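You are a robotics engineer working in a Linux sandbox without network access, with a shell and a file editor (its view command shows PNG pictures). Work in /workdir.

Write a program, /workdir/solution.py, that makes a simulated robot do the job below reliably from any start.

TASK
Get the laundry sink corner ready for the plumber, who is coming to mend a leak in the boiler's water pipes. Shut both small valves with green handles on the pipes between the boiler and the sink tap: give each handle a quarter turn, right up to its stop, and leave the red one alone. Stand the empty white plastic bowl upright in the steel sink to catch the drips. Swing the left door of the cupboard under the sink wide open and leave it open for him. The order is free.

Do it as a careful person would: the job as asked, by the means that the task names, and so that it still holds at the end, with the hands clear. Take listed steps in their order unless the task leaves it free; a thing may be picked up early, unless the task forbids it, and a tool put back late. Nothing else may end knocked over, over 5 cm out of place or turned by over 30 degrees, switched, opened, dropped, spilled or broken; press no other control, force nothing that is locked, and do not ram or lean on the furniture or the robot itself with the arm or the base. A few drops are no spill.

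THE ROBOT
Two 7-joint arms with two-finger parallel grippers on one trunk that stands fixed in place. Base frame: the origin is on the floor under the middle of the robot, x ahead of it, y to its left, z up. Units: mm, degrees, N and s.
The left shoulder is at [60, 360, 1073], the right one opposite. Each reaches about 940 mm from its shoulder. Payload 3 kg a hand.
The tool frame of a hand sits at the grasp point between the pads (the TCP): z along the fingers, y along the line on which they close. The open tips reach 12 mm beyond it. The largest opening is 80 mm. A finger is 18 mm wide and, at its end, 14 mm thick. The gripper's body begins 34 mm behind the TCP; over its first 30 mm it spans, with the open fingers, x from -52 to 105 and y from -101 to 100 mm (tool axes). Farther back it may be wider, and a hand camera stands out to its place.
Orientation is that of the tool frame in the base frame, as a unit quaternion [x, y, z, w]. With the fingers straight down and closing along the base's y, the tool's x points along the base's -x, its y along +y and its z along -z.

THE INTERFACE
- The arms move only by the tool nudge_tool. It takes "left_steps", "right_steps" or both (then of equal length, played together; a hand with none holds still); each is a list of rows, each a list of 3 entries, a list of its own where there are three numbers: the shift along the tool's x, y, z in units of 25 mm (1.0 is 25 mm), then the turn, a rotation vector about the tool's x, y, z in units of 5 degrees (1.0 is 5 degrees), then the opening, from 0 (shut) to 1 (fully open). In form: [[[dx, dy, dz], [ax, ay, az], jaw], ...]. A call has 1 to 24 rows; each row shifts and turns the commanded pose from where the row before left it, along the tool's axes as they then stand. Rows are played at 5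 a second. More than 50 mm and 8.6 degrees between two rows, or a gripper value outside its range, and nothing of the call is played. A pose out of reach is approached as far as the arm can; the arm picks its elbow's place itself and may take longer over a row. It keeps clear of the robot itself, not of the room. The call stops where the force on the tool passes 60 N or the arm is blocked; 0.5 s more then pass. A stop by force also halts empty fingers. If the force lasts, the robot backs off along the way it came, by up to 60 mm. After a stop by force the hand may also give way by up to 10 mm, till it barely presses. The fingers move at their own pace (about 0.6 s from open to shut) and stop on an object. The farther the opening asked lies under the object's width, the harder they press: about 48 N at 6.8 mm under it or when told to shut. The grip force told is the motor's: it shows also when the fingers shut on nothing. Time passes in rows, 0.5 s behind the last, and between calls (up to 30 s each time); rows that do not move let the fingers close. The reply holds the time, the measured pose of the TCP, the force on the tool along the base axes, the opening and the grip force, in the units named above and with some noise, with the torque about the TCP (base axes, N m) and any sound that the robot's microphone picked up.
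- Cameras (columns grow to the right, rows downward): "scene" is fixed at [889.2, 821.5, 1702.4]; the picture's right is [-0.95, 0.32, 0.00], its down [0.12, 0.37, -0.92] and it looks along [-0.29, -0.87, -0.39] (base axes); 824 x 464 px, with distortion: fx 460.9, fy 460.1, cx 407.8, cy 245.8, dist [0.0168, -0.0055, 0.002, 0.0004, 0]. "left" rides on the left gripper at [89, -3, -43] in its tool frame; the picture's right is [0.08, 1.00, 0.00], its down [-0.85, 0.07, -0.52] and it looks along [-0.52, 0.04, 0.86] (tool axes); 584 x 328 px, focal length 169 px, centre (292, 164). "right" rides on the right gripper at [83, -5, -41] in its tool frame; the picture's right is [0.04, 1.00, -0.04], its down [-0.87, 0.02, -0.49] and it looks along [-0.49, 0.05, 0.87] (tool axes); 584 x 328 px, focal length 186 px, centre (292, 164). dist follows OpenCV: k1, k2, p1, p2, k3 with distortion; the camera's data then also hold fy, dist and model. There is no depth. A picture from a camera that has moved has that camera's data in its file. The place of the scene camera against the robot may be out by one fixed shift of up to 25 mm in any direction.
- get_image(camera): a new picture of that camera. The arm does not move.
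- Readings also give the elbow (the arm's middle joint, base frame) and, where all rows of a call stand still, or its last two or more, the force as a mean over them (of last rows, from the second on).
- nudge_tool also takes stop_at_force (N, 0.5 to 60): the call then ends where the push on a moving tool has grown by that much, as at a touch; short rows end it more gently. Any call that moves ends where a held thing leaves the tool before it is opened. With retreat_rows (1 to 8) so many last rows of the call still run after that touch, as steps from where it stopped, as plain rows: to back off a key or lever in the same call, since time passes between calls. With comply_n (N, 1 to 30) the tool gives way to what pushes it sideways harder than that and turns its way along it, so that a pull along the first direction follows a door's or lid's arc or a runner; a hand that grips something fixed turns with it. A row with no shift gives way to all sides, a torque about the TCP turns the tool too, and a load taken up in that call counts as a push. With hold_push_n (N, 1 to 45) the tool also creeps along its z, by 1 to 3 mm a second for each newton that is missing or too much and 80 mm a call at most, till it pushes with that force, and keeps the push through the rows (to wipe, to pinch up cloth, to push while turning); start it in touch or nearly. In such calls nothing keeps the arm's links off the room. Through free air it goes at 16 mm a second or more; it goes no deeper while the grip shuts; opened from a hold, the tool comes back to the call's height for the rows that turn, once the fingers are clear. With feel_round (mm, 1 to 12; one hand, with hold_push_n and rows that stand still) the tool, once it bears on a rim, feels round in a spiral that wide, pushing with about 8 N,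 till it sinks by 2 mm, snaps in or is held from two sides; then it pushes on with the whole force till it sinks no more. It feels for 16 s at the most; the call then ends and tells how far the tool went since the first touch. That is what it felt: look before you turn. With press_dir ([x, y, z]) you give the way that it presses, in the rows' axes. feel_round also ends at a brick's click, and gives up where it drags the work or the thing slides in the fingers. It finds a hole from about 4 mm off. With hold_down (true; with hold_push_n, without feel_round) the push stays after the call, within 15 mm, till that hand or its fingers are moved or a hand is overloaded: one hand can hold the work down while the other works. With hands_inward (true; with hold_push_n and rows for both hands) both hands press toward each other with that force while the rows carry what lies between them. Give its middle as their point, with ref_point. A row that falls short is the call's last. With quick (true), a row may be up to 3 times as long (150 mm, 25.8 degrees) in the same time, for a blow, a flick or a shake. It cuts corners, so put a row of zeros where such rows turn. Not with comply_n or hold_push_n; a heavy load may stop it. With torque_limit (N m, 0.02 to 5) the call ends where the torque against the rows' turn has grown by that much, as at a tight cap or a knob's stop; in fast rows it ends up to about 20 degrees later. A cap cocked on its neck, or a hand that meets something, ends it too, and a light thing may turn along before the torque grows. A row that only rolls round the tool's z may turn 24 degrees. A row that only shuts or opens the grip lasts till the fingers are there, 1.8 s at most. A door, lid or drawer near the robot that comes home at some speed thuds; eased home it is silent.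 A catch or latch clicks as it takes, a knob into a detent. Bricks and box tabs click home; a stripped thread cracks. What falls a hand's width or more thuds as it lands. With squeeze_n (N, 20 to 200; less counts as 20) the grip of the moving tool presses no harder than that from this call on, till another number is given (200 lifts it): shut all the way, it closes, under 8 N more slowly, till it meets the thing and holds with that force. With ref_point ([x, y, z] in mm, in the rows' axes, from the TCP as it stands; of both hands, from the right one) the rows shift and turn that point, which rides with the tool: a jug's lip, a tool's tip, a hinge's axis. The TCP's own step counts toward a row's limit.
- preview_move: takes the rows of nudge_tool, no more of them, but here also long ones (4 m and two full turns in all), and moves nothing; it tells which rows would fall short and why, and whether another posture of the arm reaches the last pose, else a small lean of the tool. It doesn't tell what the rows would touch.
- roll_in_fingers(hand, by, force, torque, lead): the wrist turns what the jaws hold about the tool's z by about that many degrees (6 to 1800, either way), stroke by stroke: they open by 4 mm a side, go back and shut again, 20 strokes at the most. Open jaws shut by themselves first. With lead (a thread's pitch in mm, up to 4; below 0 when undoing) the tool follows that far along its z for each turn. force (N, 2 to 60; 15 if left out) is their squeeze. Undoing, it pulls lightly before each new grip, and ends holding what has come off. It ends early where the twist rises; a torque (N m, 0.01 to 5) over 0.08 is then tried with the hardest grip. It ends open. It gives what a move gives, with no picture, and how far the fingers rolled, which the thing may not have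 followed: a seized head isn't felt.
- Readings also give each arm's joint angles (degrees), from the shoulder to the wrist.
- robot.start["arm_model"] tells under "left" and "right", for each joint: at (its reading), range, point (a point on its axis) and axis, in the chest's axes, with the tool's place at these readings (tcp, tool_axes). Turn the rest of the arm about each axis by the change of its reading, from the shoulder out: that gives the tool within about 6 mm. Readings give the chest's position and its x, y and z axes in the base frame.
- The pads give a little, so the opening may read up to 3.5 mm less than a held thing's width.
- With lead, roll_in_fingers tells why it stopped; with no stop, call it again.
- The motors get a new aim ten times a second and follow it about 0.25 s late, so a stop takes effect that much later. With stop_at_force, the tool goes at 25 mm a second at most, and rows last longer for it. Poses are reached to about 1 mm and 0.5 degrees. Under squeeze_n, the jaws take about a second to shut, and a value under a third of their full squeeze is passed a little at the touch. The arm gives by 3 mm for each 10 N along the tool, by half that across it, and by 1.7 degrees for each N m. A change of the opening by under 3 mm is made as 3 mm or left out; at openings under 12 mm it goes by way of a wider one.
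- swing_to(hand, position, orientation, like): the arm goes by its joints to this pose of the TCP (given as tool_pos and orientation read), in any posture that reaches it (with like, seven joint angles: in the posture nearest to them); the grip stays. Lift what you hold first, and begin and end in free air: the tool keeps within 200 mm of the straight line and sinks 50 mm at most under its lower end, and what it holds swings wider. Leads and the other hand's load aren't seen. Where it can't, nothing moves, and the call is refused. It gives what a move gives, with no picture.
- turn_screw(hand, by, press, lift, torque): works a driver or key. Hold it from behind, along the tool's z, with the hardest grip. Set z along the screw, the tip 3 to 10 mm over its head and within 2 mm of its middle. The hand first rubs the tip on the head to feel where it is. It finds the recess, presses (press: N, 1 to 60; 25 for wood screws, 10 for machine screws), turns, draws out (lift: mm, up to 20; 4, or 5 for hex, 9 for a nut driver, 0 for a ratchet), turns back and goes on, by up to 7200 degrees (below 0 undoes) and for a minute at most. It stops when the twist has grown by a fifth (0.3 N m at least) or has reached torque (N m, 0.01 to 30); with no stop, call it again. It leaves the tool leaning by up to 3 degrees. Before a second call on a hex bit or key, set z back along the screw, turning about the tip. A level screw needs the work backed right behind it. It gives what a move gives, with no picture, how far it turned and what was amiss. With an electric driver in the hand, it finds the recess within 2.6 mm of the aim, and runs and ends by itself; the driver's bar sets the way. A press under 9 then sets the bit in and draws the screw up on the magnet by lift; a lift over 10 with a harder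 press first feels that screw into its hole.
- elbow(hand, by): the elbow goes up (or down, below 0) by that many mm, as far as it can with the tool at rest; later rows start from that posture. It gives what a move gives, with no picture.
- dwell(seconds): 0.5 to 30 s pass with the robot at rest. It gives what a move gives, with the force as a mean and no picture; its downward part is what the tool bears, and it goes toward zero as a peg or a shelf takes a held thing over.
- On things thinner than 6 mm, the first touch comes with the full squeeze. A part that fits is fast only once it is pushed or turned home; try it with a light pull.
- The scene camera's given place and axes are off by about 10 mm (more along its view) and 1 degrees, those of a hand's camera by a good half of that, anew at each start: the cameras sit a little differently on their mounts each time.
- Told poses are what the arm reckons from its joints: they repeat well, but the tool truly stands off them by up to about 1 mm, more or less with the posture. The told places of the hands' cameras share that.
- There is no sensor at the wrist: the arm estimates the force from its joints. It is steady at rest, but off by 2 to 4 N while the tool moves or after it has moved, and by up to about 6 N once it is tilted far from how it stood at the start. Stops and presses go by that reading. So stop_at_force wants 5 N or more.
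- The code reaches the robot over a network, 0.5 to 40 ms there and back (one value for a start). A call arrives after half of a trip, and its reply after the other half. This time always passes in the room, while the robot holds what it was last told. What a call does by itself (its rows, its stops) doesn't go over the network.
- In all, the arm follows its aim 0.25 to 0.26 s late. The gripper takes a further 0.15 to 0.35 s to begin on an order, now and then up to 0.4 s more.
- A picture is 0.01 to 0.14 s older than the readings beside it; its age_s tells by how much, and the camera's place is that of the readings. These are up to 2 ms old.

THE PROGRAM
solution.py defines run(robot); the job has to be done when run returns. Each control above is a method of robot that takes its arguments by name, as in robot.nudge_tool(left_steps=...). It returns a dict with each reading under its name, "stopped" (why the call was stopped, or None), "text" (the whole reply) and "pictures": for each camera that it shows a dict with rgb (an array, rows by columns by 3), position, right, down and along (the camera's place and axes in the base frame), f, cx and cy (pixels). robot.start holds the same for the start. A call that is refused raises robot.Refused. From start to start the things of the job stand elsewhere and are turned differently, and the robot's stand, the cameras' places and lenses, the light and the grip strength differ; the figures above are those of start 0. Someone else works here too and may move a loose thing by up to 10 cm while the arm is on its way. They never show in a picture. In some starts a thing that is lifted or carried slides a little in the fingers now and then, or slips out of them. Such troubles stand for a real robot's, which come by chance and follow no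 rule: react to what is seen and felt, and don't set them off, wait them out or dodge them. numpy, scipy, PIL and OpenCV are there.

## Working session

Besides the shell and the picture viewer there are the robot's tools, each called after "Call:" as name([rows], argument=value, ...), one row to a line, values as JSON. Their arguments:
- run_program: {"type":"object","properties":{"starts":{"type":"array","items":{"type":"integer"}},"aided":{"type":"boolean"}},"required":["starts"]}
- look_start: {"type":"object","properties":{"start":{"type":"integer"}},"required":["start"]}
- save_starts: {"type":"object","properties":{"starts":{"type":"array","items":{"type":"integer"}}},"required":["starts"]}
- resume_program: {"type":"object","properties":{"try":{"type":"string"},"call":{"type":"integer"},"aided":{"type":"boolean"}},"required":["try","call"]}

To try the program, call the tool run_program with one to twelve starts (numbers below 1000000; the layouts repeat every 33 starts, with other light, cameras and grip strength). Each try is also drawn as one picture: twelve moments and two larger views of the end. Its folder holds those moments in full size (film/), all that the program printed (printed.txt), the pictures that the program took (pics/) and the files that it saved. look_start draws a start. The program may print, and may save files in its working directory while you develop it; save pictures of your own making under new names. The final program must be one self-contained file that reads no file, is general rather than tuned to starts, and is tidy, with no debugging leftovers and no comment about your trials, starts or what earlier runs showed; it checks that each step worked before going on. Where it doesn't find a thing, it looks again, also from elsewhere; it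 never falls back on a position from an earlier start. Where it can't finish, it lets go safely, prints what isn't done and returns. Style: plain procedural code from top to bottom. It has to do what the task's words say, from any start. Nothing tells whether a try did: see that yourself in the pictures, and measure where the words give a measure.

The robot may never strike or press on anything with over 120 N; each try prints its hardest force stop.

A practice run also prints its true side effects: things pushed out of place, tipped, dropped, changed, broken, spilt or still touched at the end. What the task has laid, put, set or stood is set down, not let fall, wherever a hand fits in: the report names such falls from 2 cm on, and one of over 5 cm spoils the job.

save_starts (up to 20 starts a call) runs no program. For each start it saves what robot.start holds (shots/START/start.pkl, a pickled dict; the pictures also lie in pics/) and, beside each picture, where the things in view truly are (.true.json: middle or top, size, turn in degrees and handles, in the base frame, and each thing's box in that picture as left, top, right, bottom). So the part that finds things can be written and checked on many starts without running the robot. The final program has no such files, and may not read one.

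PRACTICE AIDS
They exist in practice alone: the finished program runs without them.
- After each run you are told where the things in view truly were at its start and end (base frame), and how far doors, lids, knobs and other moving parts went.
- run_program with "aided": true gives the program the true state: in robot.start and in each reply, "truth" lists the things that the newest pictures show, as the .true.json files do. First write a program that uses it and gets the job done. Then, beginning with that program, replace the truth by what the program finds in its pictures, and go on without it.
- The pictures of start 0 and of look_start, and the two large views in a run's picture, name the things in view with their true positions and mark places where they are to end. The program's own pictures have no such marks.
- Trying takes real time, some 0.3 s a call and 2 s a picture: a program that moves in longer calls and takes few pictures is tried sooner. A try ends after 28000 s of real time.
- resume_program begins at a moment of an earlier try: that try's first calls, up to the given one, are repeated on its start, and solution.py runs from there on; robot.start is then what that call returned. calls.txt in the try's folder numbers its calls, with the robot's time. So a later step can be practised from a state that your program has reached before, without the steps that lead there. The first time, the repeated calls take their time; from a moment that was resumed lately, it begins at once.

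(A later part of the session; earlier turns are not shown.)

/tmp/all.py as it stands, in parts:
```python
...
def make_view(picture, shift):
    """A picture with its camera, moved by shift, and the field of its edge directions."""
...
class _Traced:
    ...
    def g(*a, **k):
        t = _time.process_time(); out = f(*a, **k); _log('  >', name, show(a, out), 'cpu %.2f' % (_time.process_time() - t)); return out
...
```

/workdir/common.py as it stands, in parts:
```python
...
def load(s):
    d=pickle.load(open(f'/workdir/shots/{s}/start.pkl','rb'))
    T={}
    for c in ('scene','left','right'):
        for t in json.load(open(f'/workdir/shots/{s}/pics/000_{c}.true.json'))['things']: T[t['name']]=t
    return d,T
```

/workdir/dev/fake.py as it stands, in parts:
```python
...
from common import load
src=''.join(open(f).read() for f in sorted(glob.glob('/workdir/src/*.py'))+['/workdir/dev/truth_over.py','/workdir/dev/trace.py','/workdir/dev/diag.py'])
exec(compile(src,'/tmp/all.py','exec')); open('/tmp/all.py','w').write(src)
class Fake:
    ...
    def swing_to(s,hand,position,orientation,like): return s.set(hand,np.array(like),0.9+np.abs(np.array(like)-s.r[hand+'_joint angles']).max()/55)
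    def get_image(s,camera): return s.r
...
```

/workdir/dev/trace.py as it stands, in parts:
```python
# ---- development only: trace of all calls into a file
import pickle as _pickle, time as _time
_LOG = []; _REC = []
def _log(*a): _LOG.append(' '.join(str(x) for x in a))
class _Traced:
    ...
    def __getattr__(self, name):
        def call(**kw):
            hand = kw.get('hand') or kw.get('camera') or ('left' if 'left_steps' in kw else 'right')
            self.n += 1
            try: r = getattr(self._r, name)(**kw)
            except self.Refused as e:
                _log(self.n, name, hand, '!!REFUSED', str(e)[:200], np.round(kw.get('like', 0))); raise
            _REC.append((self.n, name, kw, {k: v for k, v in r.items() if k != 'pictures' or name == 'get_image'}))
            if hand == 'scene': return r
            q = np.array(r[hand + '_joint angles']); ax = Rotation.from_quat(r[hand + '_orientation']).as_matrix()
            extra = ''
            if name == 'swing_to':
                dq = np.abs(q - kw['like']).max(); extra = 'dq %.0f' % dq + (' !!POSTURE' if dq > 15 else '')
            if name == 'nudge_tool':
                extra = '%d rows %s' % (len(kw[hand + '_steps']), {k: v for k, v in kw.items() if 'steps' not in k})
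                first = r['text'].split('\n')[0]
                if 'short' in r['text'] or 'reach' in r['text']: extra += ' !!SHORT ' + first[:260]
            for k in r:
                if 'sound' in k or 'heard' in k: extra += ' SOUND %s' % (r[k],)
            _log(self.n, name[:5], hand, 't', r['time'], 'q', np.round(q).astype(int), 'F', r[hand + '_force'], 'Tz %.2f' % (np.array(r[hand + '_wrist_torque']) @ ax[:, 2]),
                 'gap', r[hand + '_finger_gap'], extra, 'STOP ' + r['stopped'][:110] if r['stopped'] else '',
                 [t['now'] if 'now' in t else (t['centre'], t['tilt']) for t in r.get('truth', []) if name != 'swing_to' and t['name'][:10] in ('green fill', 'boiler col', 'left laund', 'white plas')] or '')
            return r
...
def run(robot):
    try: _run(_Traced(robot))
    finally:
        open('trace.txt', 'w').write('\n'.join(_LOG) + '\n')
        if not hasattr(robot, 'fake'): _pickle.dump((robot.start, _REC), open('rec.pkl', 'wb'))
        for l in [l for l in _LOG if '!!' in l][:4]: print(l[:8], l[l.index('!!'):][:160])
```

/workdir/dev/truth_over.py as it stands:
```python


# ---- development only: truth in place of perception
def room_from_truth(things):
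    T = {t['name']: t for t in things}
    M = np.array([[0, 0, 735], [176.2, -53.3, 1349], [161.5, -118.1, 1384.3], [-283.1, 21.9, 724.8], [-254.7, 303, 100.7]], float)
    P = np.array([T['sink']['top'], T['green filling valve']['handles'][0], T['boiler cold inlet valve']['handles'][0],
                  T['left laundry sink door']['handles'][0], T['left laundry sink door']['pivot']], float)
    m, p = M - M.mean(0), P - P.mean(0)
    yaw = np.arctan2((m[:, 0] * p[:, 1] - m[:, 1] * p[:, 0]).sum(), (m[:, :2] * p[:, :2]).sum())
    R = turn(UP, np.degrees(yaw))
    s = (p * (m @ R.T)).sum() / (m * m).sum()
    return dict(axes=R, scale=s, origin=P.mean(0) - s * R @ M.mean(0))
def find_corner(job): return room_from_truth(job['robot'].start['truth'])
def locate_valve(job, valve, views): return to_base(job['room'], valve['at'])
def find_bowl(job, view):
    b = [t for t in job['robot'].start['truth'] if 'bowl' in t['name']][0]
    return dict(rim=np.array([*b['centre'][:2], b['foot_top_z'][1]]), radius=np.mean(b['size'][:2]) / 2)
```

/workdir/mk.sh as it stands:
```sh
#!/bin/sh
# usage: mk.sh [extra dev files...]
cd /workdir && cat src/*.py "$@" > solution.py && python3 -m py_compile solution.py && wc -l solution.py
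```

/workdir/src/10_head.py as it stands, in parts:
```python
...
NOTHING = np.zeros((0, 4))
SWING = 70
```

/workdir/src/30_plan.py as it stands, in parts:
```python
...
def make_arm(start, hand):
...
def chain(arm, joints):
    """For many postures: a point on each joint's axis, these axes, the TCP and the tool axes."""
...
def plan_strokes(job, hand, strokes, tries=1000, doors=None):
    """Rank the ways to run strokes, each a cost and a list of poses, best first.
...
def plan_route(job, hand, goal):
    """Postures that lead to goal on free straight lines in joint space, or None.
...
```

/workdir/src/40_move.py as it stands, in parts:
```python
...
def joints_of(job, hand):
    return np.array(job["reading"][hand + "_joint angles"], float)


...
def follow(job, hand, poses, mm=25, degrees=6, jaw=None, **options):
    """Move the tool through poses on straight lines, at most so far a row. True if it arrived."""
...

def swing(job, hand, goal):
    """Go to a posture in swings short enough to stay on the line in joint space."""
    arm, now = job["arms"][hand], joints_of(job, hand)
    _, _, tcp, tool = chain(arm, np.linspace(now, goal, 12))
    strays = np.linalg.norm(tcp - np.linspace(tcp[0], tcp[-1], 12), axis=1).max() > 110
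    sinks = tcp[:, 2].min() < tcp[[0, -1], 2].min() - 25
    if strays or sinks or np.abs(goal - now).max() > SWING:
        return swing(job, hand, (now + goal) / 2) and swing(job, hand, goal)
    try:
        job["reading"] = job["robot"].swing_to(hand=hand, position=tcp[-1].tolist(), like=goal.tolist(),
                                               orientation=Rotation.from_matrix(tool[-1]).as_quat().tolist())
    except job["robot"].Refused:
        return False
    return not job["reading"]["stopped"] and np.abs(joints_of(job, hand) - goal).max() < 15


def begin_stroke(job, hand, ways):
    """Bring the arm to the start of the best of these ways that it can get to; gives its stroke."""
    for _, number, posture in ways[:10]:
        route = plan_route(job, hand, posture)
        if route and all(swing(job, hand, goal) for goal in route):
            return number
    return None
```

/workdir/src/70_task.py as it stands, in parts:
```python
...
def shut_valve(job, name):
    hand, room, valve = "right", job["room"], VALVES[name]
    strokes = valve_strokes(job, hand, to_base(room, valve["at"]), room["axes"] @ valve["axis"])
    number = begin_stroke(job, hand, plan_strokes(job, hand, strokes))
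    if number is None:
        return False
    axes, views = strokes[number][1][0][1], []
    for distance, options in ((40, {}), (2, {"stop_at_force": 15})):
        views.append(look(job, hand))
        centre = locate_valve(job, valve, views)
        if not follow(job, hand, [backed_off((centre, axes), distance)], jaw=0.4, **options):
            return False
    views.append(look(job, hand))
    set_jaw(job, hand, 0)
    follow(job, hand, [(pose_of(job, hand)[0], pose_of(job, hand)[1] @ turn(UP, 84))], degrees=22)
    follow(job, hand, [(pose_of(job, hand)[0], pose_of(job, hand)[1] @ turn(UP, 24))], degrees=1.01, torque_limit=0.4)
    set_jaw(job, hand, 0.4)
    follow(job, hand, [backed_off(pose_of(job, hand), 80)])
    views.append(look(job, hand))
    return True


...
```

Call:
run_program(starts=[0,5,10], aided=true)

```text
start 0: the program crashed; ended at 10 s after 16 calls; force stops 0; side effects: none; picture: runs/012_start0/film.png
truly, at the start (base frame, mm): green filling valve middle [579.0, -808.0, 1411.0], turned to 90.0 degrees (shut 0.0, open 90.0); boiler cold inlet valve middle [521.0, -843.0, 1448.0], turned to 90.0 degrees (shut 0.0, open 90.0); white plastic bowl middle [872.0, -87.0, 973.0], turned 85.0 degrees; sink top [494.0, -632.0, 769.0], turned 133.0 degrees; left laundry sink door middle [427.0, -344.0, 506.0], turned to 0.0 degrees (shut 0.0, open 105.0)
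truly, at the end (base frame, mm): green filling valve middle [579.0, -808.0, 1411.0], turned to 90.0 degrees (shut 0.0, open 90.0); boiler cold inlet valve middle [521.0, -843.0, 1448.0], turned to 90.0 degrees (shut 0.0, open 90.0); white plastic bowl middle [872.0, -87.0, 973.0], turned 85.0 degrees; sink top [494.0, -632.0, 769.0], turned 133.0 degrees; left laundry sink door middle [427.0, -344.0, 506.0], turned to 0.0 degrees (shut 0.0, open 105.0); boiler cord middle [310.0, -925.0, 1364.0]; heating flow valve middle [656.0, -859.0, 1472.0], turned to 90.0 degrees (shut 0.0, open 90.0); swan neck spout middle [585.0, -855.0, 1232.0], turned to 0.0 degrees (shut -40.0, open 40.0); checked dish cloth middle [621.0, -905.0, 1246.0], its own corners [[663.0, -932.0, 1162.0], [607.0, -870.0, 1164.0], [585.0, -885.0, 1201.0], [631.0, -955.0, 1198.0]], 21% lying open; rubber glove middle [500.0, -926.0, 1162.0], turned -137.0 degrees; relay power adapter middle [159.0, -997.0, 1262.0], turned 133.0 degrees; cold tap middle [555.0, -940.0, 1082.0], turned to 0.0 degrees (shut 0.0, open 80.0); hot tap middle [673.0, -831.0, 1082.0], turned to 0.0 degrees (shut 0.0, open 80.0)
truly, parts that move: green filling valve turns from 0 (shut) to 90 (open) degrees: 90 at the start, 90 to 90 on the way, 90 at the end; boiler cold inlet valve turns from 0 (shut) to 90 (open) degrees: 90 at the start, 90 to 90 on the way, 90 at the end; left laundry sink door turns from 0 (shut) to 105 (open) degrees: 0 at the start, 0 to 0 on the way, 0 at the end; boiler control flap turns from 0 (shut) to 150 (open) degrees: 0 at the start, 0 to 0 on the way, 0 at the end; heating flow valve turns from 0 (shut) to 90 (open) degrees: 90 at the start, 90 to 90 on the way, 90 at the end; swan neck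 spout turns from -40 (shut) to 40 (open) degrees: 0 at the start, 0 to 0 on the way, 0 at the end; cold tap turns from 0 (shut) to 80 (open) degrees: 0 at the start, 0 to 0 on the way, 0 at the end; hot tap turns from 0 (shut) to 80 (open) degrees: 0 at the start, 0 to 0 on the way, 0 at the end
filling valve False
1 swing_ !!REFUSED it found no way there; nothing moved [ -5. -15.  -2.  82. -50. 103. -33.]
2 swing_ !!REFUSED it found no way there; nothing moved [ -5. -15.  -2.  82. -50. 103. -33.]
3 swing_ !!REFUSED it found no way there; nothing moved [ -5. -15.  -2.  82. -50. 103. -33.]
4 swing_ !!REFUSED it found no way there; nothing moved [ -5. -15.  -2.  82. -50. 103. -33.]
Traceback (most recent call last):
  File "solution.py", line 768, in run
    try: _run(_Traced(robot))
         ~~~~^^^^^^^^^^^^^^^^
  File "solution.py", line 705, in run
    print(name, shut_valve(job, name))
                ~~~~~~~~~~^^^^^^^^^^^
  File "solution.py", line 543, in shut_valve
    views.append(look(job, hand))
                 ~~~~^^^^^^^^^^^
  File "solution.py", line 501, in look
    job["reading"] = job["robot"].get_image(camera=hand)
                     ~~~~~~~~~~~~~~~~~~~~~~^^^^^^^^^^^^^
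  File "solution.py", line 744, in call
    q = np.array(r[hand + '_joint angles']); ax = Rotation.from_quat(r[hand + '_orientation']).as_matrix()
                 ~^^^^^^^^^^^^^^^^^^^^^^^^
KeyError: 'right_joint angles'

start 5: the program crashed; ended at 24 s after 23 calls; force stops 0; side effects: the machine was left at fault (overflow boiler); picture: runs/012_start5/film.png
truly, at the start (base frame, mm): green filling valve middle [907.0, -194.0, 1363.0], turned to 90.0 degrees (shut 0.0, open 90.0); boiler cold inlet valve middle [889.0, -256.0, 1399.0], turned to 90.0 degrees (shut 0.0, open 90.0); white plastic bowl middle [618.0, 450.0, 942.0], turned -116.0 degrees; sink top [731.0, -125.0, 744.0], turned 176.0 degrees; left laundry sink door middle [494.0, 34.0, 489.0], turned to 0.0 degrees (shut 0.0, open 105.0)
truly, at the end (base frame, mm): green filling valve middle [907.0, -194.0, 1363.0], turned to 90.0 degrees (shut 0.0, open 90.0); boiler cold inlet valve middle [889.0, -256.0, 1399.0], turned to 90.0 degrees (shut 0.0, open 90.0); white plastic bowl middle [618.0, 450.0, 942.0], turned -116.0 degrees; sink top [731.0, -125.0, 744.0], turned 176.0 degrees; left laundry sink door middle [494.0, 34.0, 489.0], turned to 0.0 degrees (shut 0.0, open 105.0); boiler cord middle [795.0, -453.0, 1318.0]; heating flow valve middle [994.0, -179.0, 1421.0], turned to 90.0 degrees (shut 0.0, open 90.0); swan neck spout middle [942.0, -222.0, 1190.0], turned to 0.0 degrees (shut -40.0, open 40.0); checked dish cloth middle [1000.0, -235.0, 1203.0], its own corners [[1048.0, -226.0, 1123.0], [967.0, -219.0, 1124.0], [962.0, -245.0, 1160.0], [1040.0, -263.0, 1157.0]], 22% lying open; rubber glove middle [929.0, -329.0, 1123.0], turned -94.0 degrees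; boiler plug middle [735.0, -603.0, 1276.0], turned 176.0 degrees; relay power adapter middle [735.0, -603.0, 1220.0], turned 176.0 degrees; cold tap middle [977.0, -302.0, 1045.0], turned to 0.0 degrees (shut 0.0, open 80.0); hot tap middle [988.0, -148.0, 1045.0], turned to 0.0 degrees (shut 0.0, open 80.0); boiler control flap middle [755.0, -190.0, 1836.0], turned to 0.0 degrees (shut 0.0, open 150.0); wall soap dispenser lid middle [1061.0, 63.0, 1238.0], turned to -0.0 degrees (shut 0.0, open 70.0)
truly, parts that move: green filling valve turns from 0 (shut) to 90 (open) degrees: 90 at the start, 90 to 90 on the way, 90 at the end; boiler cold inlet valve turns from 0 (shut) to 90 (open) degrees: 90 at the start, 90 to 90 on the way, 90 at the end; left laundry sink door turns from 0 (shut) to 105 (open) degrees: 0 at the start, 0 to 0 on the way, 0 at the end; heating flow valve turns from 0 (shut) to 90 (open) degrees: 90 at the start, 90 to 90 on the way, 90 at the end; swan neck spout turns from -40 (shut) to 40 (open) degrees: 0 at the start, 0 to 0 on the way, 0 at the end; hot tap turns from 0 (shut) to 80 (open) degrees: 0 at the start, 0 to 0 on the way, 0 at the end; cold tap turns from 0 (shut) to 80 (open) degrees: 0 at the start, 0 to 0 on the way, 0 at the end; wall soap dispenser lid turns from 0 (shut) to 70 (open) degrees: -0 at the start, -0 to -0 on the way, -0 at the end
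filling valve False
1 swing_ !!REFUSED it found no way there; nothing moved [ 34.   7.  -2.  67. -50.  92. -16.]
2 swing_ !!REFUSED it found no way there; nothing moved [ 34.   7.  -2.  67. -50.  92. -16.]
3 swing_ !!REFUSED it found no way there; nothing moved [ 34.   7.  -2.  67. -50.  92. -16.]
4 swing_ !!REFUSED it found no way there; nothing moved [ 34.   7.  -2.  67. -50.  92. -16.]
Traceback (most recent call last):
  File "solution.py", line 768, in run
    try: _run(_Traced(robot))
         ~~~~^^^^^^^^^^^^^^^^
  File "solution.py", line 705, in run
    print(name, shut_valve(job, name))
                ~~~~~~~~~~^^^^^^^^^^^
  File "solution.py", line 543, in shut_valve
    views.append(look(job, hand))
                 ~~~~^^^^^^^^^^^
  File "solution.py", line 501, in look
    job["reading"] = job["robot"].get_image(camera=hand)
                     ~~~~~~~~~~~~~~~~~~~~~~^^^^^^^^^^^^^
  File "solution.py", line 744, in call
    q = np.array(r[hand + '_joint angles']); ax = Rotation.from_quat(r[hand + '_orientation']).as_matrix()
                 ~^^^^^^^^^^^^^^^^^^^^^^^^
KeyError: 'right_joint angles'

start 10: the program crashed; ended at 9 s after 16 calls; force stops 0; side effects: none; picture: runs/012_start10/film.png
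truly, at the start (base frame, mm): green filling valve middle [936.0, -402.0, 1269.0], turned to 90.0 degrees (shut 0.0, open 90.0); boiler cold inlet valve middle [930.0, -463.0, 1302.0], turned to 90.0 degrees (shut 0.0, open 90.0); white plastic bowl middle [593.0, 16.0, 875.0], turned 152.0 degrees; sink top [763.0, -369.0, 690.0], turned -174.0 degrees; left laundry sink door middle [518.0, -264.0, 453.0], turned to 0.0 degrees (shut 0.0, open 105.0)
truly, at the end (base frame, mm): green filling valve middle [936.0, -402.0, 1269.0], turned to 90.0 degrees (shut 0.0, open 90.0); boiler cold inlet valve middle [930.0, -463.0, 1302.0], turned to 90.0 degrees (shut 0.0, open 90.0); white plastic bowl middle [593.0, 16.0, 875.0], turned 152.0 degrees; sink top [763.0, -369.0, 690.0], turned -174.0 degrees; left laundry sink door middle [518.0, -264.0, 453.0], turned to 0.0 degrees (shut 0.0, open 105.0); heating flow valve middle [1014.0, -374.0, 1323.0], turned to 90.0 degrees (shut 0.0, open 90.0); boiler cord middle [877.0, -660.0, 1226.0]; swan neck spout middle [973.0, -422.0, 1107.0], turned to 0.0 degrees (shut -40.0, open 40.0); checked dish cloth middle [1027.0, -423.0, 1120.0], its own corners [[1068.0, -407.0, 1045.0], [992.0, -415.0, 1048.0], [995.0, -435.0, 1077.0], [1069.0, -436.0, 1075.0]], 20% lying open; rubber glove middle [979.0, -523.0, 1044.0], turned -84.0 degrees; boiler plug middle [848.0, -807.0, 1187.0], turned -174.0 degrees; relay power adapter middle [848.0, -807.0, 1134.0], turned -174.0 degrees; cold tap middle [1019.0, -490.0, 972.0], turned to 0.0 degrees (shut 0.0, open 80.0); hot tap middle [1003.0, -346.0, 972.0], turned to 0.0 degrees (shut 0.0, open 80.0); wall soap dispenser lid middle [1033.0, -140.0, 1151.0], turned to -0.0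 degrees (shut 0.0, open 70.0); boiler control flap middle [796.0, -424.0, 1710.0], turned to 0.0 degrees (shut 0.0, open 150.0)
truly, parts that move: green filling valve turns from 0 (shut) to 90 (open) degrees: 90 at the start, 90 to 90 on the way, 90 at the end; boiler cold inlet valve turns from 0 (shut) to 90 (open) degrees: 90 at the start, 90 to 90 on the way, 90 at the end; left laundry sink door turns from 0 (shut) to 105 (open) degrees: 0 at the start, 0 to 0 on the way, 0 at the end; heating flow valve turns from 0 (shut) to 90 (open) degrees: 90 at the start, 90 to 90 on the way, 90 at the end; wall soap dispenser lid turns from 0 (shut) to 70 (open) degrees: -0 at the start, -0 to -0 on the way, -0 at the end; boiler control flap turns from 0 (shut) to 150 (open) degrees: 0 at the start, 0 to 0 on the way, 0 at the end; swan neck spout turns from -40 (shut) to 40 (open) degrees: 0 at the start, 0 to 0 on the way, 0 at the end; soap dispenser button slides from 0 (shut) to 10 (open) mm: -0 at the start, -0 to -0 on the way, -0 at the end
filling valve False
2 swing_ !!REFUSED it found no way there; nothing moved [ 12.  -1.  -3.  90. -78.  78. -30.]
3 swing_ !!REFUSED it found no way there; nothing moved [ 12.  -1.  -3.  90. -78.  78. -30.]
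4 swing_ !!REFUSED it found no way there; nothing moved [ 12.  -1.  -3.  90. -78.  78. -30.]
5 swing_ !!REFUSED it found no way there; nothing moved [ 12.  -1.  -3.  90. -78.  78. -30.]
Traceback (most recent call last):
  File "solution.py", line 768, in run
    try: _run(_Traced(robot))
         ~~~~^^^^^^^^^^^^^^^^
  File "solution.py", line 705, in run
    print(name, shut_valve(job, name))
                ~~~~~~~~~~^^^^^^^^^^^
  File "solution.py", line 543, in shut_valve
    views.append(look(job, hand))
                 ~~~~^^^^^^^^^^^
  File "solution.py", line 501, in look
    job["reading"] = job["robot"].get_image(camera=hand)
                     ~~~~~~~~~~~~~~~~~~~~~~^^^^^^^^^^^^^
  File "solution.py", line 744, in call
    q = np.array(r[hand + '_joint angles']); ax = Rotation.from_quat(r[hand + '_orientation']).as_matrix()
                 ~^^^^^^^^^^^^^^^^^^^^^^^^
KeyError: 'right_joint angles'
```

```bash
cd /workdir && for s in 0 5 10; do grep -v plan_route runs/012_start$s/trace.txt | cut -c1-170 | uniq -f1; done; python3 - <<'E'
import pickle
st,rec=pickle.load(open('/workdir/runs/012_start0/rec.pkl','rb'))
print(rec[-1][3].keys(), rec[-1][3]['text'][:900]); print(rec[-2][3]['text'][:1200]); print({k:v for k,v in rec[-1][3]['pictures']['right'].items() if k!='rgb'})
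for t in rec[-1][3]['truth']: print(t)
E
head -5 runs/012_start0/calls.txt | cut -c1-400
```

```text
  > plan_strokes right strokes 6 ways 376 best ('0.52', 2, 'cost 0.17', 'move 106', [-13, -13, -9, 113, -103, 59, -75]) cpu 0.21
1 swing_to right !!REFUSED it found no way there; nothing moved [ -5. -15.  -2.  82. -50. 103. -33.]
5 swing_to right !!REFUSED it found no way there; nothing moved [ -4. -15.  -3.  82. -51. 103. -33.]
7 swing_to right !!REFUSED it found no way there; nothing moved [ -6. -15.  -1.  82. -50. 102. -33.]
8 swing_to right !!REFUSED it found no way there; nothing moved [ -3. -15.  -4.  82. -51. 103. -33.]
10 swing_to right !!REFUSED it found no way there; nothing moved [ -7. -15.  -0.  82. -50. 102. -33.]
  > plan_strokes right strokes 6 ways 236 best ('0.73', 1, 'cost 0.00', 'move 134', [42, 72, -129, 120, 123, 49, -62]) cpu 0.18
11 swing_to right !!REFUSED it found no way there; nothing moved [ 11. -23. -29.  76.  51. 117.  -6.]
12 swing right t 3.2 q [-22 -41 -32  59  33 128 -24] F [-0.7, 0.7, -0.4] Tz -0.00 gap 80.1 dq 58 !!POSTURE  
13 swing right t 5.4 q [-12 -43 -25  78   4 107 -22] F [1.8, -0.1, 0.4] Tz -0.21 gap 80.1 dq 0  
14 swing right t 8.0 q [ 29 -57 -36  95 -79  84 -54] F [1.3, -0.5, 0.5] Tz -0.49 gap 80.1 dq 25 !!POSTURE  
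15 swing right t 10.4 q [  13  -37  -48  115 -113   18  -94] F [1.6, -1.1, -0.7] Tz -0.36 gap 80.1 dq 8  
  > plan_strokes right strokes 6 ways 299 best ('0.71', 4, 'cost 0.35', 'move 118', [32, 21, -10, 78, -101, 52, -75]) cpu 0.19
1 swing_to right !!REFUSED it found no way there; nothing moved [ 34.   7.  -2.  67. -50.  92. -16.]
10 swing_to right !!REFUSED it found no way there; nothing moved [ 35.   7.  -3.  67. -50.  92. -16.]
  > plan_strokes right strokes 6 ways 126 best ('0.97', 1, 'cost 0.00', 'move 149', [72, 30, -84, 99, -19, -16, 48]) cpu 0.17
11 swing right t 2.1 q [29  2  1 66 -4 95 44] F [-1.9, -1.4, -0.4] Tz -0.29 gap 80.1 dq 17 !!POSTURE  
12 swing right t 4.2 q [ 49  15 -39  83 -13  40  47] F [0.3, -0.8, -1.4] Tz -0.20 gap 80.1 dq 2  
13 swing right t 6.3 q [ 70  35 -92  92 -54 -18  89] F [-2.2, -1.9, 0.4] Tz -0.49 gap 80.1 dq 40 !!POSTURE  
14 swing right t 8.4 q [ 46  31 -45  82 -47 -22  71] F [-0.2, -1.2, 0.8] Tz -0.41 gap 80.1 dq 2  
15 swing right t 10.4 q [ 24  28  -1  71 -41 -28  55] F [1.1, -2.3, 0.8] Tz -0.32 gap 80.1 dq 2  
16 swing right t 12.9 q [-22  -1  28  86 -27 -22  48] F [0.6, -1.1, 0.5] Tz -0.15 gap 80.1 dq 20 !!POSTURE  
17 swing right t 14.5 q [-44 -21  37  87  12  -8  26] F [1.2, -1.4, -1.0] Tz -0.55 gap 80.1 dq 1  
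18 swing right t 16.2 q [-66 -41  46  89  46   5   7] F [-1.7, -1.4, -1.3] Tz -0.62 gap 80.1 dq 3  
19 swing right t 17.7 q [-87 -60  56  90  82  17 -15] F [-0.8, -1.8, -0.6] Tz -0.55 gap 80.1 dq 3  
20 swing right t 19.5 q [-104  -50   89   85  112    8  -61] F [-0.2, -2.2, -1.1] Tz -0.48 gap 80.1 dq 33 !!POSTURE  
21 swing right t 21.8 q [-106  -40   92   92   44   -4   -4] F [-1.0, -0.5, -1.7] Tz -0.50 gap 80.1 dq 2  
22 swing right t 24.0 q [-108  -30   96   99  -19  -16   48] F [-2.0, -2.7, 0.5] Tz -0.43 gap 80.1 dq 0  
  > plan_strokes right strokes 6 ways 315 best ('0.54', 2, 'cost 0.17', 'move 127', [6, 17, -4, 91, -126, 33, -50]) cpu 0.19
1 swing right t 1.7 q [ 19 -20  -2  89 -31 123 -10] F [-0.9, 0.3, 1.0] Tz -0.03 gap 80.1 dq 2  
2 swing_to right !!REFUSED it found no way there; nothing moved [ 12.  -1.  -3.  90. -78.  78. -30.]
7 swing_to right !!REFUSED it found no way there; nothing moved [ 13.  -1.  -3.  90. -78.  78. -30.]
8 swing_to right !!REFUSED it found no way there; nothing moved [ 12.  -1.  -2.  90. -78.  78. -30.]
9 swing_to right !!REFUSED it found no way there; nothing moved [ 13.  -1.  -4.  90. -78.  78. -30.]
10 swing_to right !!REFUSED it found no way there; nothing moved [ 12.  -1.  -2.  90. -78.  78. -30.]
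  > plan_strokes right strokes 6 ways 22 best ('1.21', 3, 'cost 0.17', 'move 181', [43, 26, -62, 91, 150, 29, -128]) cpu 0.12
12 swing right t 3.7 q [ 23  -8 -15  89  15 100 -40] F [-0.2, -1.0, 1.1] Tz 0.17 gap 80.1 dq 2  
13 swing right t 5.4 q [ 20   3 -20  90  59  76 -68] F [0.4, 0.4, 0.8] Tz 0.21 gap 80.1 dq 12  
14 swing right t 7.2 q [ 29  14 -38  90 104  52 -98] F [1.1, 1.8, 0.3] Tz 0.17 gap 80.1 dq 3  
15 swing right t 9.0 q [  43   26  -61   91  150   29 -128] F [3.6, 2.6, 1.1] Tz 0.15 gap 80.1 dq 0  
1 3.2 s swing_to
2 5.4 s swing_to
3 8.0 s swing_to
4 10.4 s swing_to
5 10.4 s get_imageTraceback (most recent call last):
  File "<stdin>", line 2, in <module>
FileNotFoundError: [Errno 2] No such file or directory: '/workdir/runs/012_start0/rec.pkl'
```

```bash
cd /workdir && ls -la runs/012_start0 runs/00[3-8]*/ | grep -v "film\|calls\|printed\|solution\|pics\|^d\|^$\|total"; cat > dev/ex4.py <<'E'

def run(robot):
    arm = make_arm(robot.start, 'right'); q0 = np.array(robot.start['right_joint angles']); r = robot.start
    def sw(tag, q, sign=1, like=True):
        _, _, p, R = chain(arm, q); quat = Rotation.from_matrix(R[0]).as_quat() * sign
        try:
            r = robot.swing_to(hand='right', position=p[0].tolist(), orientation=quat.tolist(), **({'like': list(map(float, q))} if like else {}))
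            print(tag, 'ok t', r['time'], np.round(q).astype(int), np.round(np.array(r['right_joint angles']) - q).astype(int), quat.round(2)); return r
        except robot.Refused as e: print(tag, 'refused', np.round(q).astype(int), p.round(), quat.round(2))
    q = np.array([-5, -15, -2, 82, -50, 103, -33.])
    for tag, a in (('plain', (q,)), ('neg', (q, -1)), ('nolike', (q, 1, False)), ('3/4', (q0 + (q - q0) * .75,)), ('1/2', (q0 + (q - q0) * .5,)), ('1.25', (q0 + (q - q0) * 1.25,)), ('1.5', (q0 + (q - q0) * 1.5,)), ('2', (q0 + (q - q0) * 2,))):
        rr = sw(tag, *a)
        if rr: r = rr; sw('  back', q0)
    for s in (.25, .5, .75, 1, 1.25, 1.5): sw('step', q0 + (q - q0) * s)
    print(r['text'][:300]); g = robot.get_image(camera='right'); print(list(g), g['text'][:300])
E
./mk.sh dev/ex4.py
```

```text
runs/003_start5/:
runs/004_start0/:
runs/004_start2/:
runs/005_start0/:
runs/006_start0/:
runs/007_start0/:
runs/007_start1/:
runs/007_start2/:
runs/007_start3/:
runs/007_start4/:
runs/008_start1/:
runs/008_start5/:
runs/012_start0:
-rw-r--r--  1 agent agent    2154 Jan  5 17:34 trace.txt
723 solution.py
```

Call:
run_program(starts=[0], aided=true)

```text
start 0: the program ran to its end; ended at 21 s after 18 calls; force stops 0; side effects: the machine was left at fault (overflow boiler); picture: runs/013_start0/film.png
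truly, at the start (base frame, mm): green filling valve middle [579.0, -808.0, 1411.0], turned to 90.0 degrees (shut 0.0, open 90.0); boiler cold inlet valve middle [521.0, -843.0, 1448.0], turned to 90.0 degrees (shut 0.0, open 90.0); white plastic bowl middle [872.0, -87.0, 973.0], turned 85.0 degrees; sink top [494.0, -632.0, 769.0], turned 133.0 degrees; left laundry sink door middle [427.0, -344.0, 506.0], turned to 0.0 degrees (shut 0.0, open 105.0)
truly, at the end (base frame, mm): green filling valve middle [579.0, -808.0, 1411.0], turned to 90.0 degrees (shut 0.0, open 90.0); boiler cold inlet valve middle [521.0, -843.0, 1448.0], turned to 90.0 degrees (shut 0.0, open 90.0); white plastic bowl middle [872.0, -87.0, 973.0], turned 85.0 degrees; sink top [494.0, -632.0, 769.0], turned 133.0 degrees; left laundry sink door middle [427.0, -344.0, 506.0], turned to 0.0 degrees (shut 0.0, open 105.0); heating flow valve middle [656.0, -859.0, 1472.0], turned to 90.0 degrees (shut 0.0, open 90.0); swan neck spout middle [585.0, -855.0, 1232.0], turned to 0.0 degrees (shut -40.0, open 40.0); boiler cord middle [310.0, -925.0, 1364.0]; checked dish cloth middle [621.0, -905.0, 1246.0], its own corners [[663.0, -932.0, 1162.0], [607.0, -870.0, 1164.0], [585.0, -885.0, 1201.0], [631.0, -955.0, 1198.0]], 21% lying open; boiler control flap middle [466.0, -698.0, 1901.0], turned to 0.0 degrees (shut 0.0, open 150.0); wall soap dispenser lid middle [877.0, -722.0, 1281.0], turned to -0.0 degrees (shut 0.0, open 70.0); rubber glove middle [500.0, -926.0, 1162.0], turned -137.0 degrees
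truly, parts that move: green filling valve turns from 0 (shut) to 90 (open) degrees: 90 at the start, 90 to 90 on the way, 90 at the end; boiler cold inlet valve turns from 0 (shut) to 90 (open) degrees: 90 at the start, 90 to 90 on the way, 90 at the end; left laundry sink door turns from 0 (shut) to 105 (open) degrees: 0 at the start, 0 to 0 on the way, 0 at the end; heating flow valve turns from 0 (shut) to 90 (open) degrees: 90 at the start, 90 to 90 on the way, 90 at the end; boiler control flap turns from 0 (shut) to 150 (open) degrees: 0 at the start, 0 to 0 on the way, 0 at the end; swan neck spout turns from -40 (shut) to 40 (open) degrees: 0 at the start, 0 to 0 on the way, 0 at the end; wall soap dispenser lid turns from 0 (shut) to 70 (open) degrees: -0 at the start, -0 to -0 on the way, -0 at the end; hot tap turns from 0 (shut) to 80 (open) degrees: 0 at the start, 0 to 0 on the way, 0 at the end
plain refused [ -5 -15  -2  82 -50 103 -33] [[ 447. -581. 1508.]] [-0.08  0.91 -0.4  -0.06]
neg refused [ -5 -15  -2  82 -50 103 -33] [[ 447. -581. 1508.]] [ 0.08 -0.91  0.4   0.06]
nolike refused [ -5 -15  -2  82 -50 103 -33] [[ 447. -581. 1508.]] [-0.08  0.91 -0.4  -0.06]
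3/4 ok t 1.7 [ -3 -16   0  74 -37 114 -22] [ 1  0 -1  0  0  0  0] [-0.01  0.96 -0.29 -0.  ]
  back ok t 3.3 [  3 -18   5  51   3 147  10] [-1  0  0  0  0  0  0] [-0.  1. -0.  0.]
1/2 ok t 5.3 [ -1 -16   2  66 -24 125 -12] [1 0 0 0 0 0 0] [ 0.02  0.98 -0.17  0.03]
  back ok t 6.7 [  3 -18   5  51   3 147  10] [-1  0  1  0  0  0  0] [-0.  1. -0.  0.]
1.25 refused [ -7 -14  -4  90 -63  92 -44] [[ 472. -634. 1501.]] [-0.17  0.84 -0.5  -0.15]
1.5 refused [ -9 -14  -6  98 -76  81 -54] [[ 499. -672. 1485.]] [-0.28  0.73 -0.56 -0.26]
2 ok t 9.9 [ -13  -12   -9  113 -103   59  -76] [ 1  0 -1  0  0  0  0] [ 0.53 -0.43  0.56  0.47]
  back ok t 13.8 [  3 -18   5  51   3 147  10] [-3  0  2  0  1  0 -1] [-0.  1. -0.  0.]
step ok t 15.6 [  1 -17   3  59 -10 136  -1] [-2  0  1  0  1  0  0] [ 0.02  1.   -0.07  0.02]
step ok t 16.6 [ -1 -16   2  66 -24 125 -12] [-2  0  1  0  0  0  0] [ 0.02  0.98 -0.17  0.03]
step ok t 17.6 [ -3 -16   0  74 -37 114 -22] [-1  0  1  0  0  0  0] [-0.01  0.96 -0.29 -0.  ]
step ok t 18.6 [ -5 -15  -2  82 -50 103 -33] [-1  0  1  0  0  0  0] [-0.08  0.91 -0.4  -0.06]
step ok t 19.6 [ -7 -14  -4  90 -63  92 -44] [-1  0  1  0  0  0  0] [-0.17  0.84 -0.5  -0.15]
step ok t 20.6 [ -9 -14  -6  98 -76  81 -54] [-1  0  1  0  0  0  0] [-0.28  0.73 -0.56 -0.26]
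time: 9.9
left_tool_pos: [573.0, 360.4, 1306.5]
left_orientation: [0.0, 1.0, 0.0, 0.0]
left_force: [0.1, 1.6, -1.3]
left_wrist_torque: [-0.19, -0.09, -0.01]
left_finger_gap: 80.1
left_gripper_force: 0.0
left_joint angles: [0.7, -5.8, -0.7, 90.5, -0.1, 95.3, 0.0]
left_elbow: [110.0, 360.0, 1395.9]
ri
['stopped', 'text', 'taken', 'truth', 'pictures'] taken
```

```bash
cd /workdir && python3 - <<'E'
p='/workdir/src/40_move.py'; s=open(p).read()
a=s.index('def swing(')
s=s[:a]+'''def swing(job, hand, goal):
    """Go to a posture in swings short enough to stay on the line in joint space."""
    stride = 24
    for _ in range(30):
        now = joints_of(job, hand)
        count = np.ceil(np.abs(goal - now).max() / stride)
        posture = now + (goal - now) / max(1, count)
        _, _, tcp, tool = chain(job["arms"][hand], posture)
        try:
            job["reading"] = job["robot"].swing_to(hand=hand, position=tcp[0].tolist(), like=posture.tolist(),
                                                   orientation=Rotation.from_matrix(tool[0]).as_quat().tolist())
        except job["robot"].Refused:
            stride /= 2
            if stride < 5:
                return False
            continue
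        if job["reading"]["stopped"] or np.abs(joints_of(job, hand) - posture).max() > 15:
            return False
        if count <= 1:
            return True
    return False


def glide(job, hand, goal):
    """Take the tool along the path of a swing in one quick call; the arm then picks its elbow itself."""
    now = joints_of(job, hand)
    _, _, tcp, tool = chain(job["arms"][hand], np.linspace(now, goal, int(np.abs(goal - now).max() / 8) + 2))
    return follow(job, hand, list(zip(tcp, tool))[1:], mm=75, degrees=20, quick=True)


def begin_stroke(job, hand, ways, move=swing):
    """Bring the arm to the start of the best of these ways that it can get to; gives its stroke."""
    for _, number, posture in ways[:10]:
        route = plan_route(job, hand, posture)
        if route and all(move(job, hand, goal) for goal in route):
            return number
    return None


'''
open(p,'w').write(s)
p='/workdir/src/10_head.py'; s=open(p).read().replace('SWING = 70\n',''); open(p,'w').write(s)
p='/workdir/src/70_task.py'; s=open(p).read()
s=s.replace('''    job["reading"] = job["robot"].get_image(camera=hand)
    return make_view(job["reading"]["pictures"][hand], pose''','''    picture = job["robot"].get_image(camera=hand)["pictures"][hand]
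    return make_view(picture, pose''')
s=s.replace('''    number = begin_stroke(job, hand, plan_strokes(job, hand, strokes))
    if number is None:
        return False
    axes''','''    number = begin_stroke(job, hand, plan_strokes(job, hand, strokes, 400 if name == "filling valve" else 2000), glide if name == "filling valve" else swing)
    if number is None:
        return False
    axes''').replace('degrees=1.01, torque','degrees=2, torque')
open(p,'w').write(s)
p='/workdir/dev/trace.py'; s=open(p).read()
s=s.replace("import pickle as _pickle,","import json as _json,").replace("if k != 'pictures' or name == 'get_image'}","if k != 'pictures'}").replace("            if hand == 'scene': return r\n","""            if name == 'get_image':
                _log(self.n, 'image', hand, [t['now'] if 'now' in t else (t['centre'], t['tilt']) for t in r.get('truth', []) if t['name'][:10] in ('green fill', 'boiler col', 'left laund', 'white plas')] or ''); return r
""").replace("_pickle.dump((robot.start, _REC), open('rec.pkl', 'wb'))","_json.dump(({k: v for k, v in robot.start.items() if k != 'pictures'}, _REC), open('rec.json', 'w'), default=str)")
s=s.replace("                _log(self.n, name, hand, '!!REFUSED'","                self.n -= 1; _log(self.n, name, hand, '!!REFUSED'")
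open(p,'w').write(s)
E
python3 dev/fake.py 0 | tr '\n' ' '; ./mk.sh dev/truth_over.py dev/trace.py
```

```text
== start 0 filling valve True cold inlet valve True park True True bowl True door True 786 solution.py
```

Call:
run_program(starts=[0,5,10], aided=true)

```text
start 0: the program ran to its end; ended at 160 s after 113 calls; force stops 0; side effects: none; picture: runs/014_start0/film.png
truly, at the start (base frame, mm): green filling valve middle [579.0, -808.0, 1411.0], turned to 90.0 degrees (shut 0.0, open 90.0); boiler cold inlet valve middle [521.0, -843.0, 1448.0], turned to 90.0 degrees (shut 0.0, open 90.0); white plastic bowl middle [872.0, -87.0, 973.0], turned 85.0 degrees; sink top [494.0, -632.0, 769.0], turned 133.0 degrees; left laundry sink door middle [427.0, -344.0, 506.0], turned to 0.0 degrees (shut 0.0, open 105.0)
truly, at the end (base frame, mm): green filling valve middle [579.0, -808.0, 1411.0], turned to -0.0 degrees (shut 0.0, open 90.0); boiler cold inlet valve middle [521.0, -843.0, 1448.0], turned to -0.0 degrees (shut 0.0, open 90.0); white plastic bowl middle [497.0, -644.0, 807.0], turned 78.0 degrees; sink top [494.0, -632.0, 769.0], turned 133.0 degrees; left laundry sink door middle [447.0, -82.0, 506.0], turned to 100.9 degrees (shut 0.0, open 105.0)
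truly, parts that move: green filling valve turns from 0 (shut) to 90 (open) degrees: 90 at the start, -0 to 90 on the way, -0 at the end; boiler cold inlet valve turns from 0 (shut) to 90 (open) degrees: 90 at the start, -0 to 90 on the way, -0 at the end; left laundry sink door turns from 0 (shut) to 105 (open) degrees: 0 at the start, 0 to 100.9 on the way, 100.9 at the end; heating flow valve turns from 0 (shut) to 90 (open) degrees: 90 at the start, 90 to 90 on the way, 90 at the end; swan neck spout turns from -40 (shut) to 40 (open) degrees: 0 at the start, 0 to 0 on the way, 0 at the end; wall soap dispenser lid turns from 0 (shut) to 70 (open) degrees: -0 at the start, -0 to -0 on the way, -0 at the end; hot tap turns from 0 (shut) to 80 (open) degrees: 0 at the start, 0 to 0 on the way, 0 at the end; soap dispenser button slides from 0 (shut) to 11 (open) mm: -0 at the start, -0 to -0 on the way, -0 at the end
filling valve True
cold inlet valve True
park True True
bowl True
door True

start 5: the program ran to its end; ended at 155 s after 107 calls; force stops 1, the hardest at 70 N; side effects: none; picture: runs/014_start5/film.png
truly, at the start (base frame, mm): green filling valve middle [907.0, -194.0, 1363.0], turned to 90.0 degrees (shut 0.0, open 90.0); boiler cold inlet valve middle [889.0, -256.0, 1399.0], turned to 90.0 degrees (shut 0.0, open 90.0); white plastic bowl middle [618.0, 450.0, 942.0], turned -116.0 degrees; sink top [731.0, -125.0, 744.0], turned 176.0 degrees; left laundry sink door middle [494.0, 34.0, 489.0], turned to 0.0 degrees (shut 0.0, open 105.0)
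truly, at the end (base frame, mm): green filling valve middle [907.0, -194.0, 1363.0], turned to -0.0 degrees (shut 0.0, open 90.0); boiler cold inlet valve middle [889.0, -256.0, 1399.0], turned to -0.0 degrees (shut 0.0, open 90.0); white plastic bowl middle [727.0, -134.0, 782.0], turned -118.0 degrees; sink top [731.0, -125.0, 744.0], turned 176.0 degrees; left laundry sink door middle [336.0, 230.0, 489.0], turned to 99.9 degrees (shut 0.0, open 105.0); laundry light switch middle [127.0, -602.0, 1269.0], turned to 10.0 degrees (shut 0.0, open 10.0); pantry light switch middle [127.0, -602.0, 1188.0], turned to 10.0 degrees (shut 0.0, open 10.0)
truly, parts that move: green filling valve turns from 0 (shut) to 90 (open) degrees: 90 at the start, -0 to 90 on the way, -0 at the end; boiler cold inlet valve turns from 0 (shut) to 90 (open) degrees: 90 at the start, -0 to 90 on the way, -0 at the end; left laundry sink door turns from 0 (shut) to 105 (open) degrees: 0 at the start, 0 to 99.9 on the way, 99.9 at the end; heating flow valve turns from 0 (shut) to 90 (open) degrees: 90 at the start, 90 to 90 on the way, 90 at the end; swan neck spout turns from -40 (shut) to 40 (open) degrees: 0 at the start, 0 to 0 on the way, 0 at the end; wall soap dispenser lid turns from 0 (shut) to 70 (open) degrees: -0 at the start, -0 to -0 on the way, -0 at the end; hot tap turns from 0 (shut) to 80 (open) degrees: 0 at the start, 0 to 0 on the way, 0 at the end; soap dispenser button slides from 0 (shut) to 10 (open) mm: -0 at the start, -0 to -0 on the way, -0 at the end
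filling valve True
cold inlet valve True
park True True
bowl True
door True

start 10: the program ran to its end; ended at 176 s after 129 calls; force stops 0; side effects: none; picture: runs/014_start10/film.png
truly, at the start (base frame, mm): green filling valve middle [936.0, -402.0, 1269.0], turned to 90.0 degrees (shut 0.0, open 90.0); boiler cold inlet valve middle [930.0, -463.0, 1302.0], turned to 90.0 degrees (shut 0.0, open 90.0); white plastic bowl middle [593.0, 16.0, 875.0], turned 152.0 degrees; sink top [763.0, -369.0, 690.0], turned -174.0 degrees; left laundry sink door middle [518.0, -264.0, 453.0], turned to 0.0 degrees (shut 0.0, open 105.0)
truly, at the end (base frame, mm): green filling valve middle [936.0, -402.0, 1269.0], turned to -0.0 degrees (shut 0.0, open 90.0); boiler cold inlet valve middle [930.0, -463.0, 1302.0], turned to -0.0 degrees (shut 0.0, open 90.0); white plastic bowl middle [749.0, -363.0, 725.0], turned 158.0 degrees; sink top [763.0, -369.0, 690.0], turned -174.0 degrees; left laundry sink door middle [339.0, -109.0, 453.0], turned to 100.8 degrees (shut 0.0, open 105.0)
truly, parts that move: green filling valve turns from 0 (shut) to 90 (open) degrees: 90 at the start, -0 to 90 on the way, -0 at the end; boiler cold inlet valve turns from 0 (shut) to 90 (open) degrees: 90 at the start, -0 to 90 on the way, -0 at the end; left laundry sink door turns from 0 (shut) to 105 (open) degrees: 0 at the start, 0 to 100.8 on the way, 100.8 at the end; swan neck spout turns from -40 (shut) to 40 (open) degrees: 0 at the start, 0 to 0 on the way, 0 at the end; heating flow valve turns from 0 (shut) to 90 (open) degrees: 90 at the start, 90 to 90 on the way, 90 at the end; cold tap turns from 0 (shut) to 80 (open) degrees: 0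 at the start, 0 to 0 on the way, 0 at the end; hot tap turns from 0 (shut) to 80 (open) degrees: 0 at the start, 0 to 0 on the way, 0 at the end; wall soap dispenser lid turns from 0 (shut) to 70 (open) degrees: -0 at the start, -0 to -0 on the way, -0 at the end
filling valve True
cold inlet valve True
park True True
bowl True
door True
79 swing !!REFUSED it found no way there; nothing moved [  29.  -20.   40.  150.  -94.  126. -104.]
```

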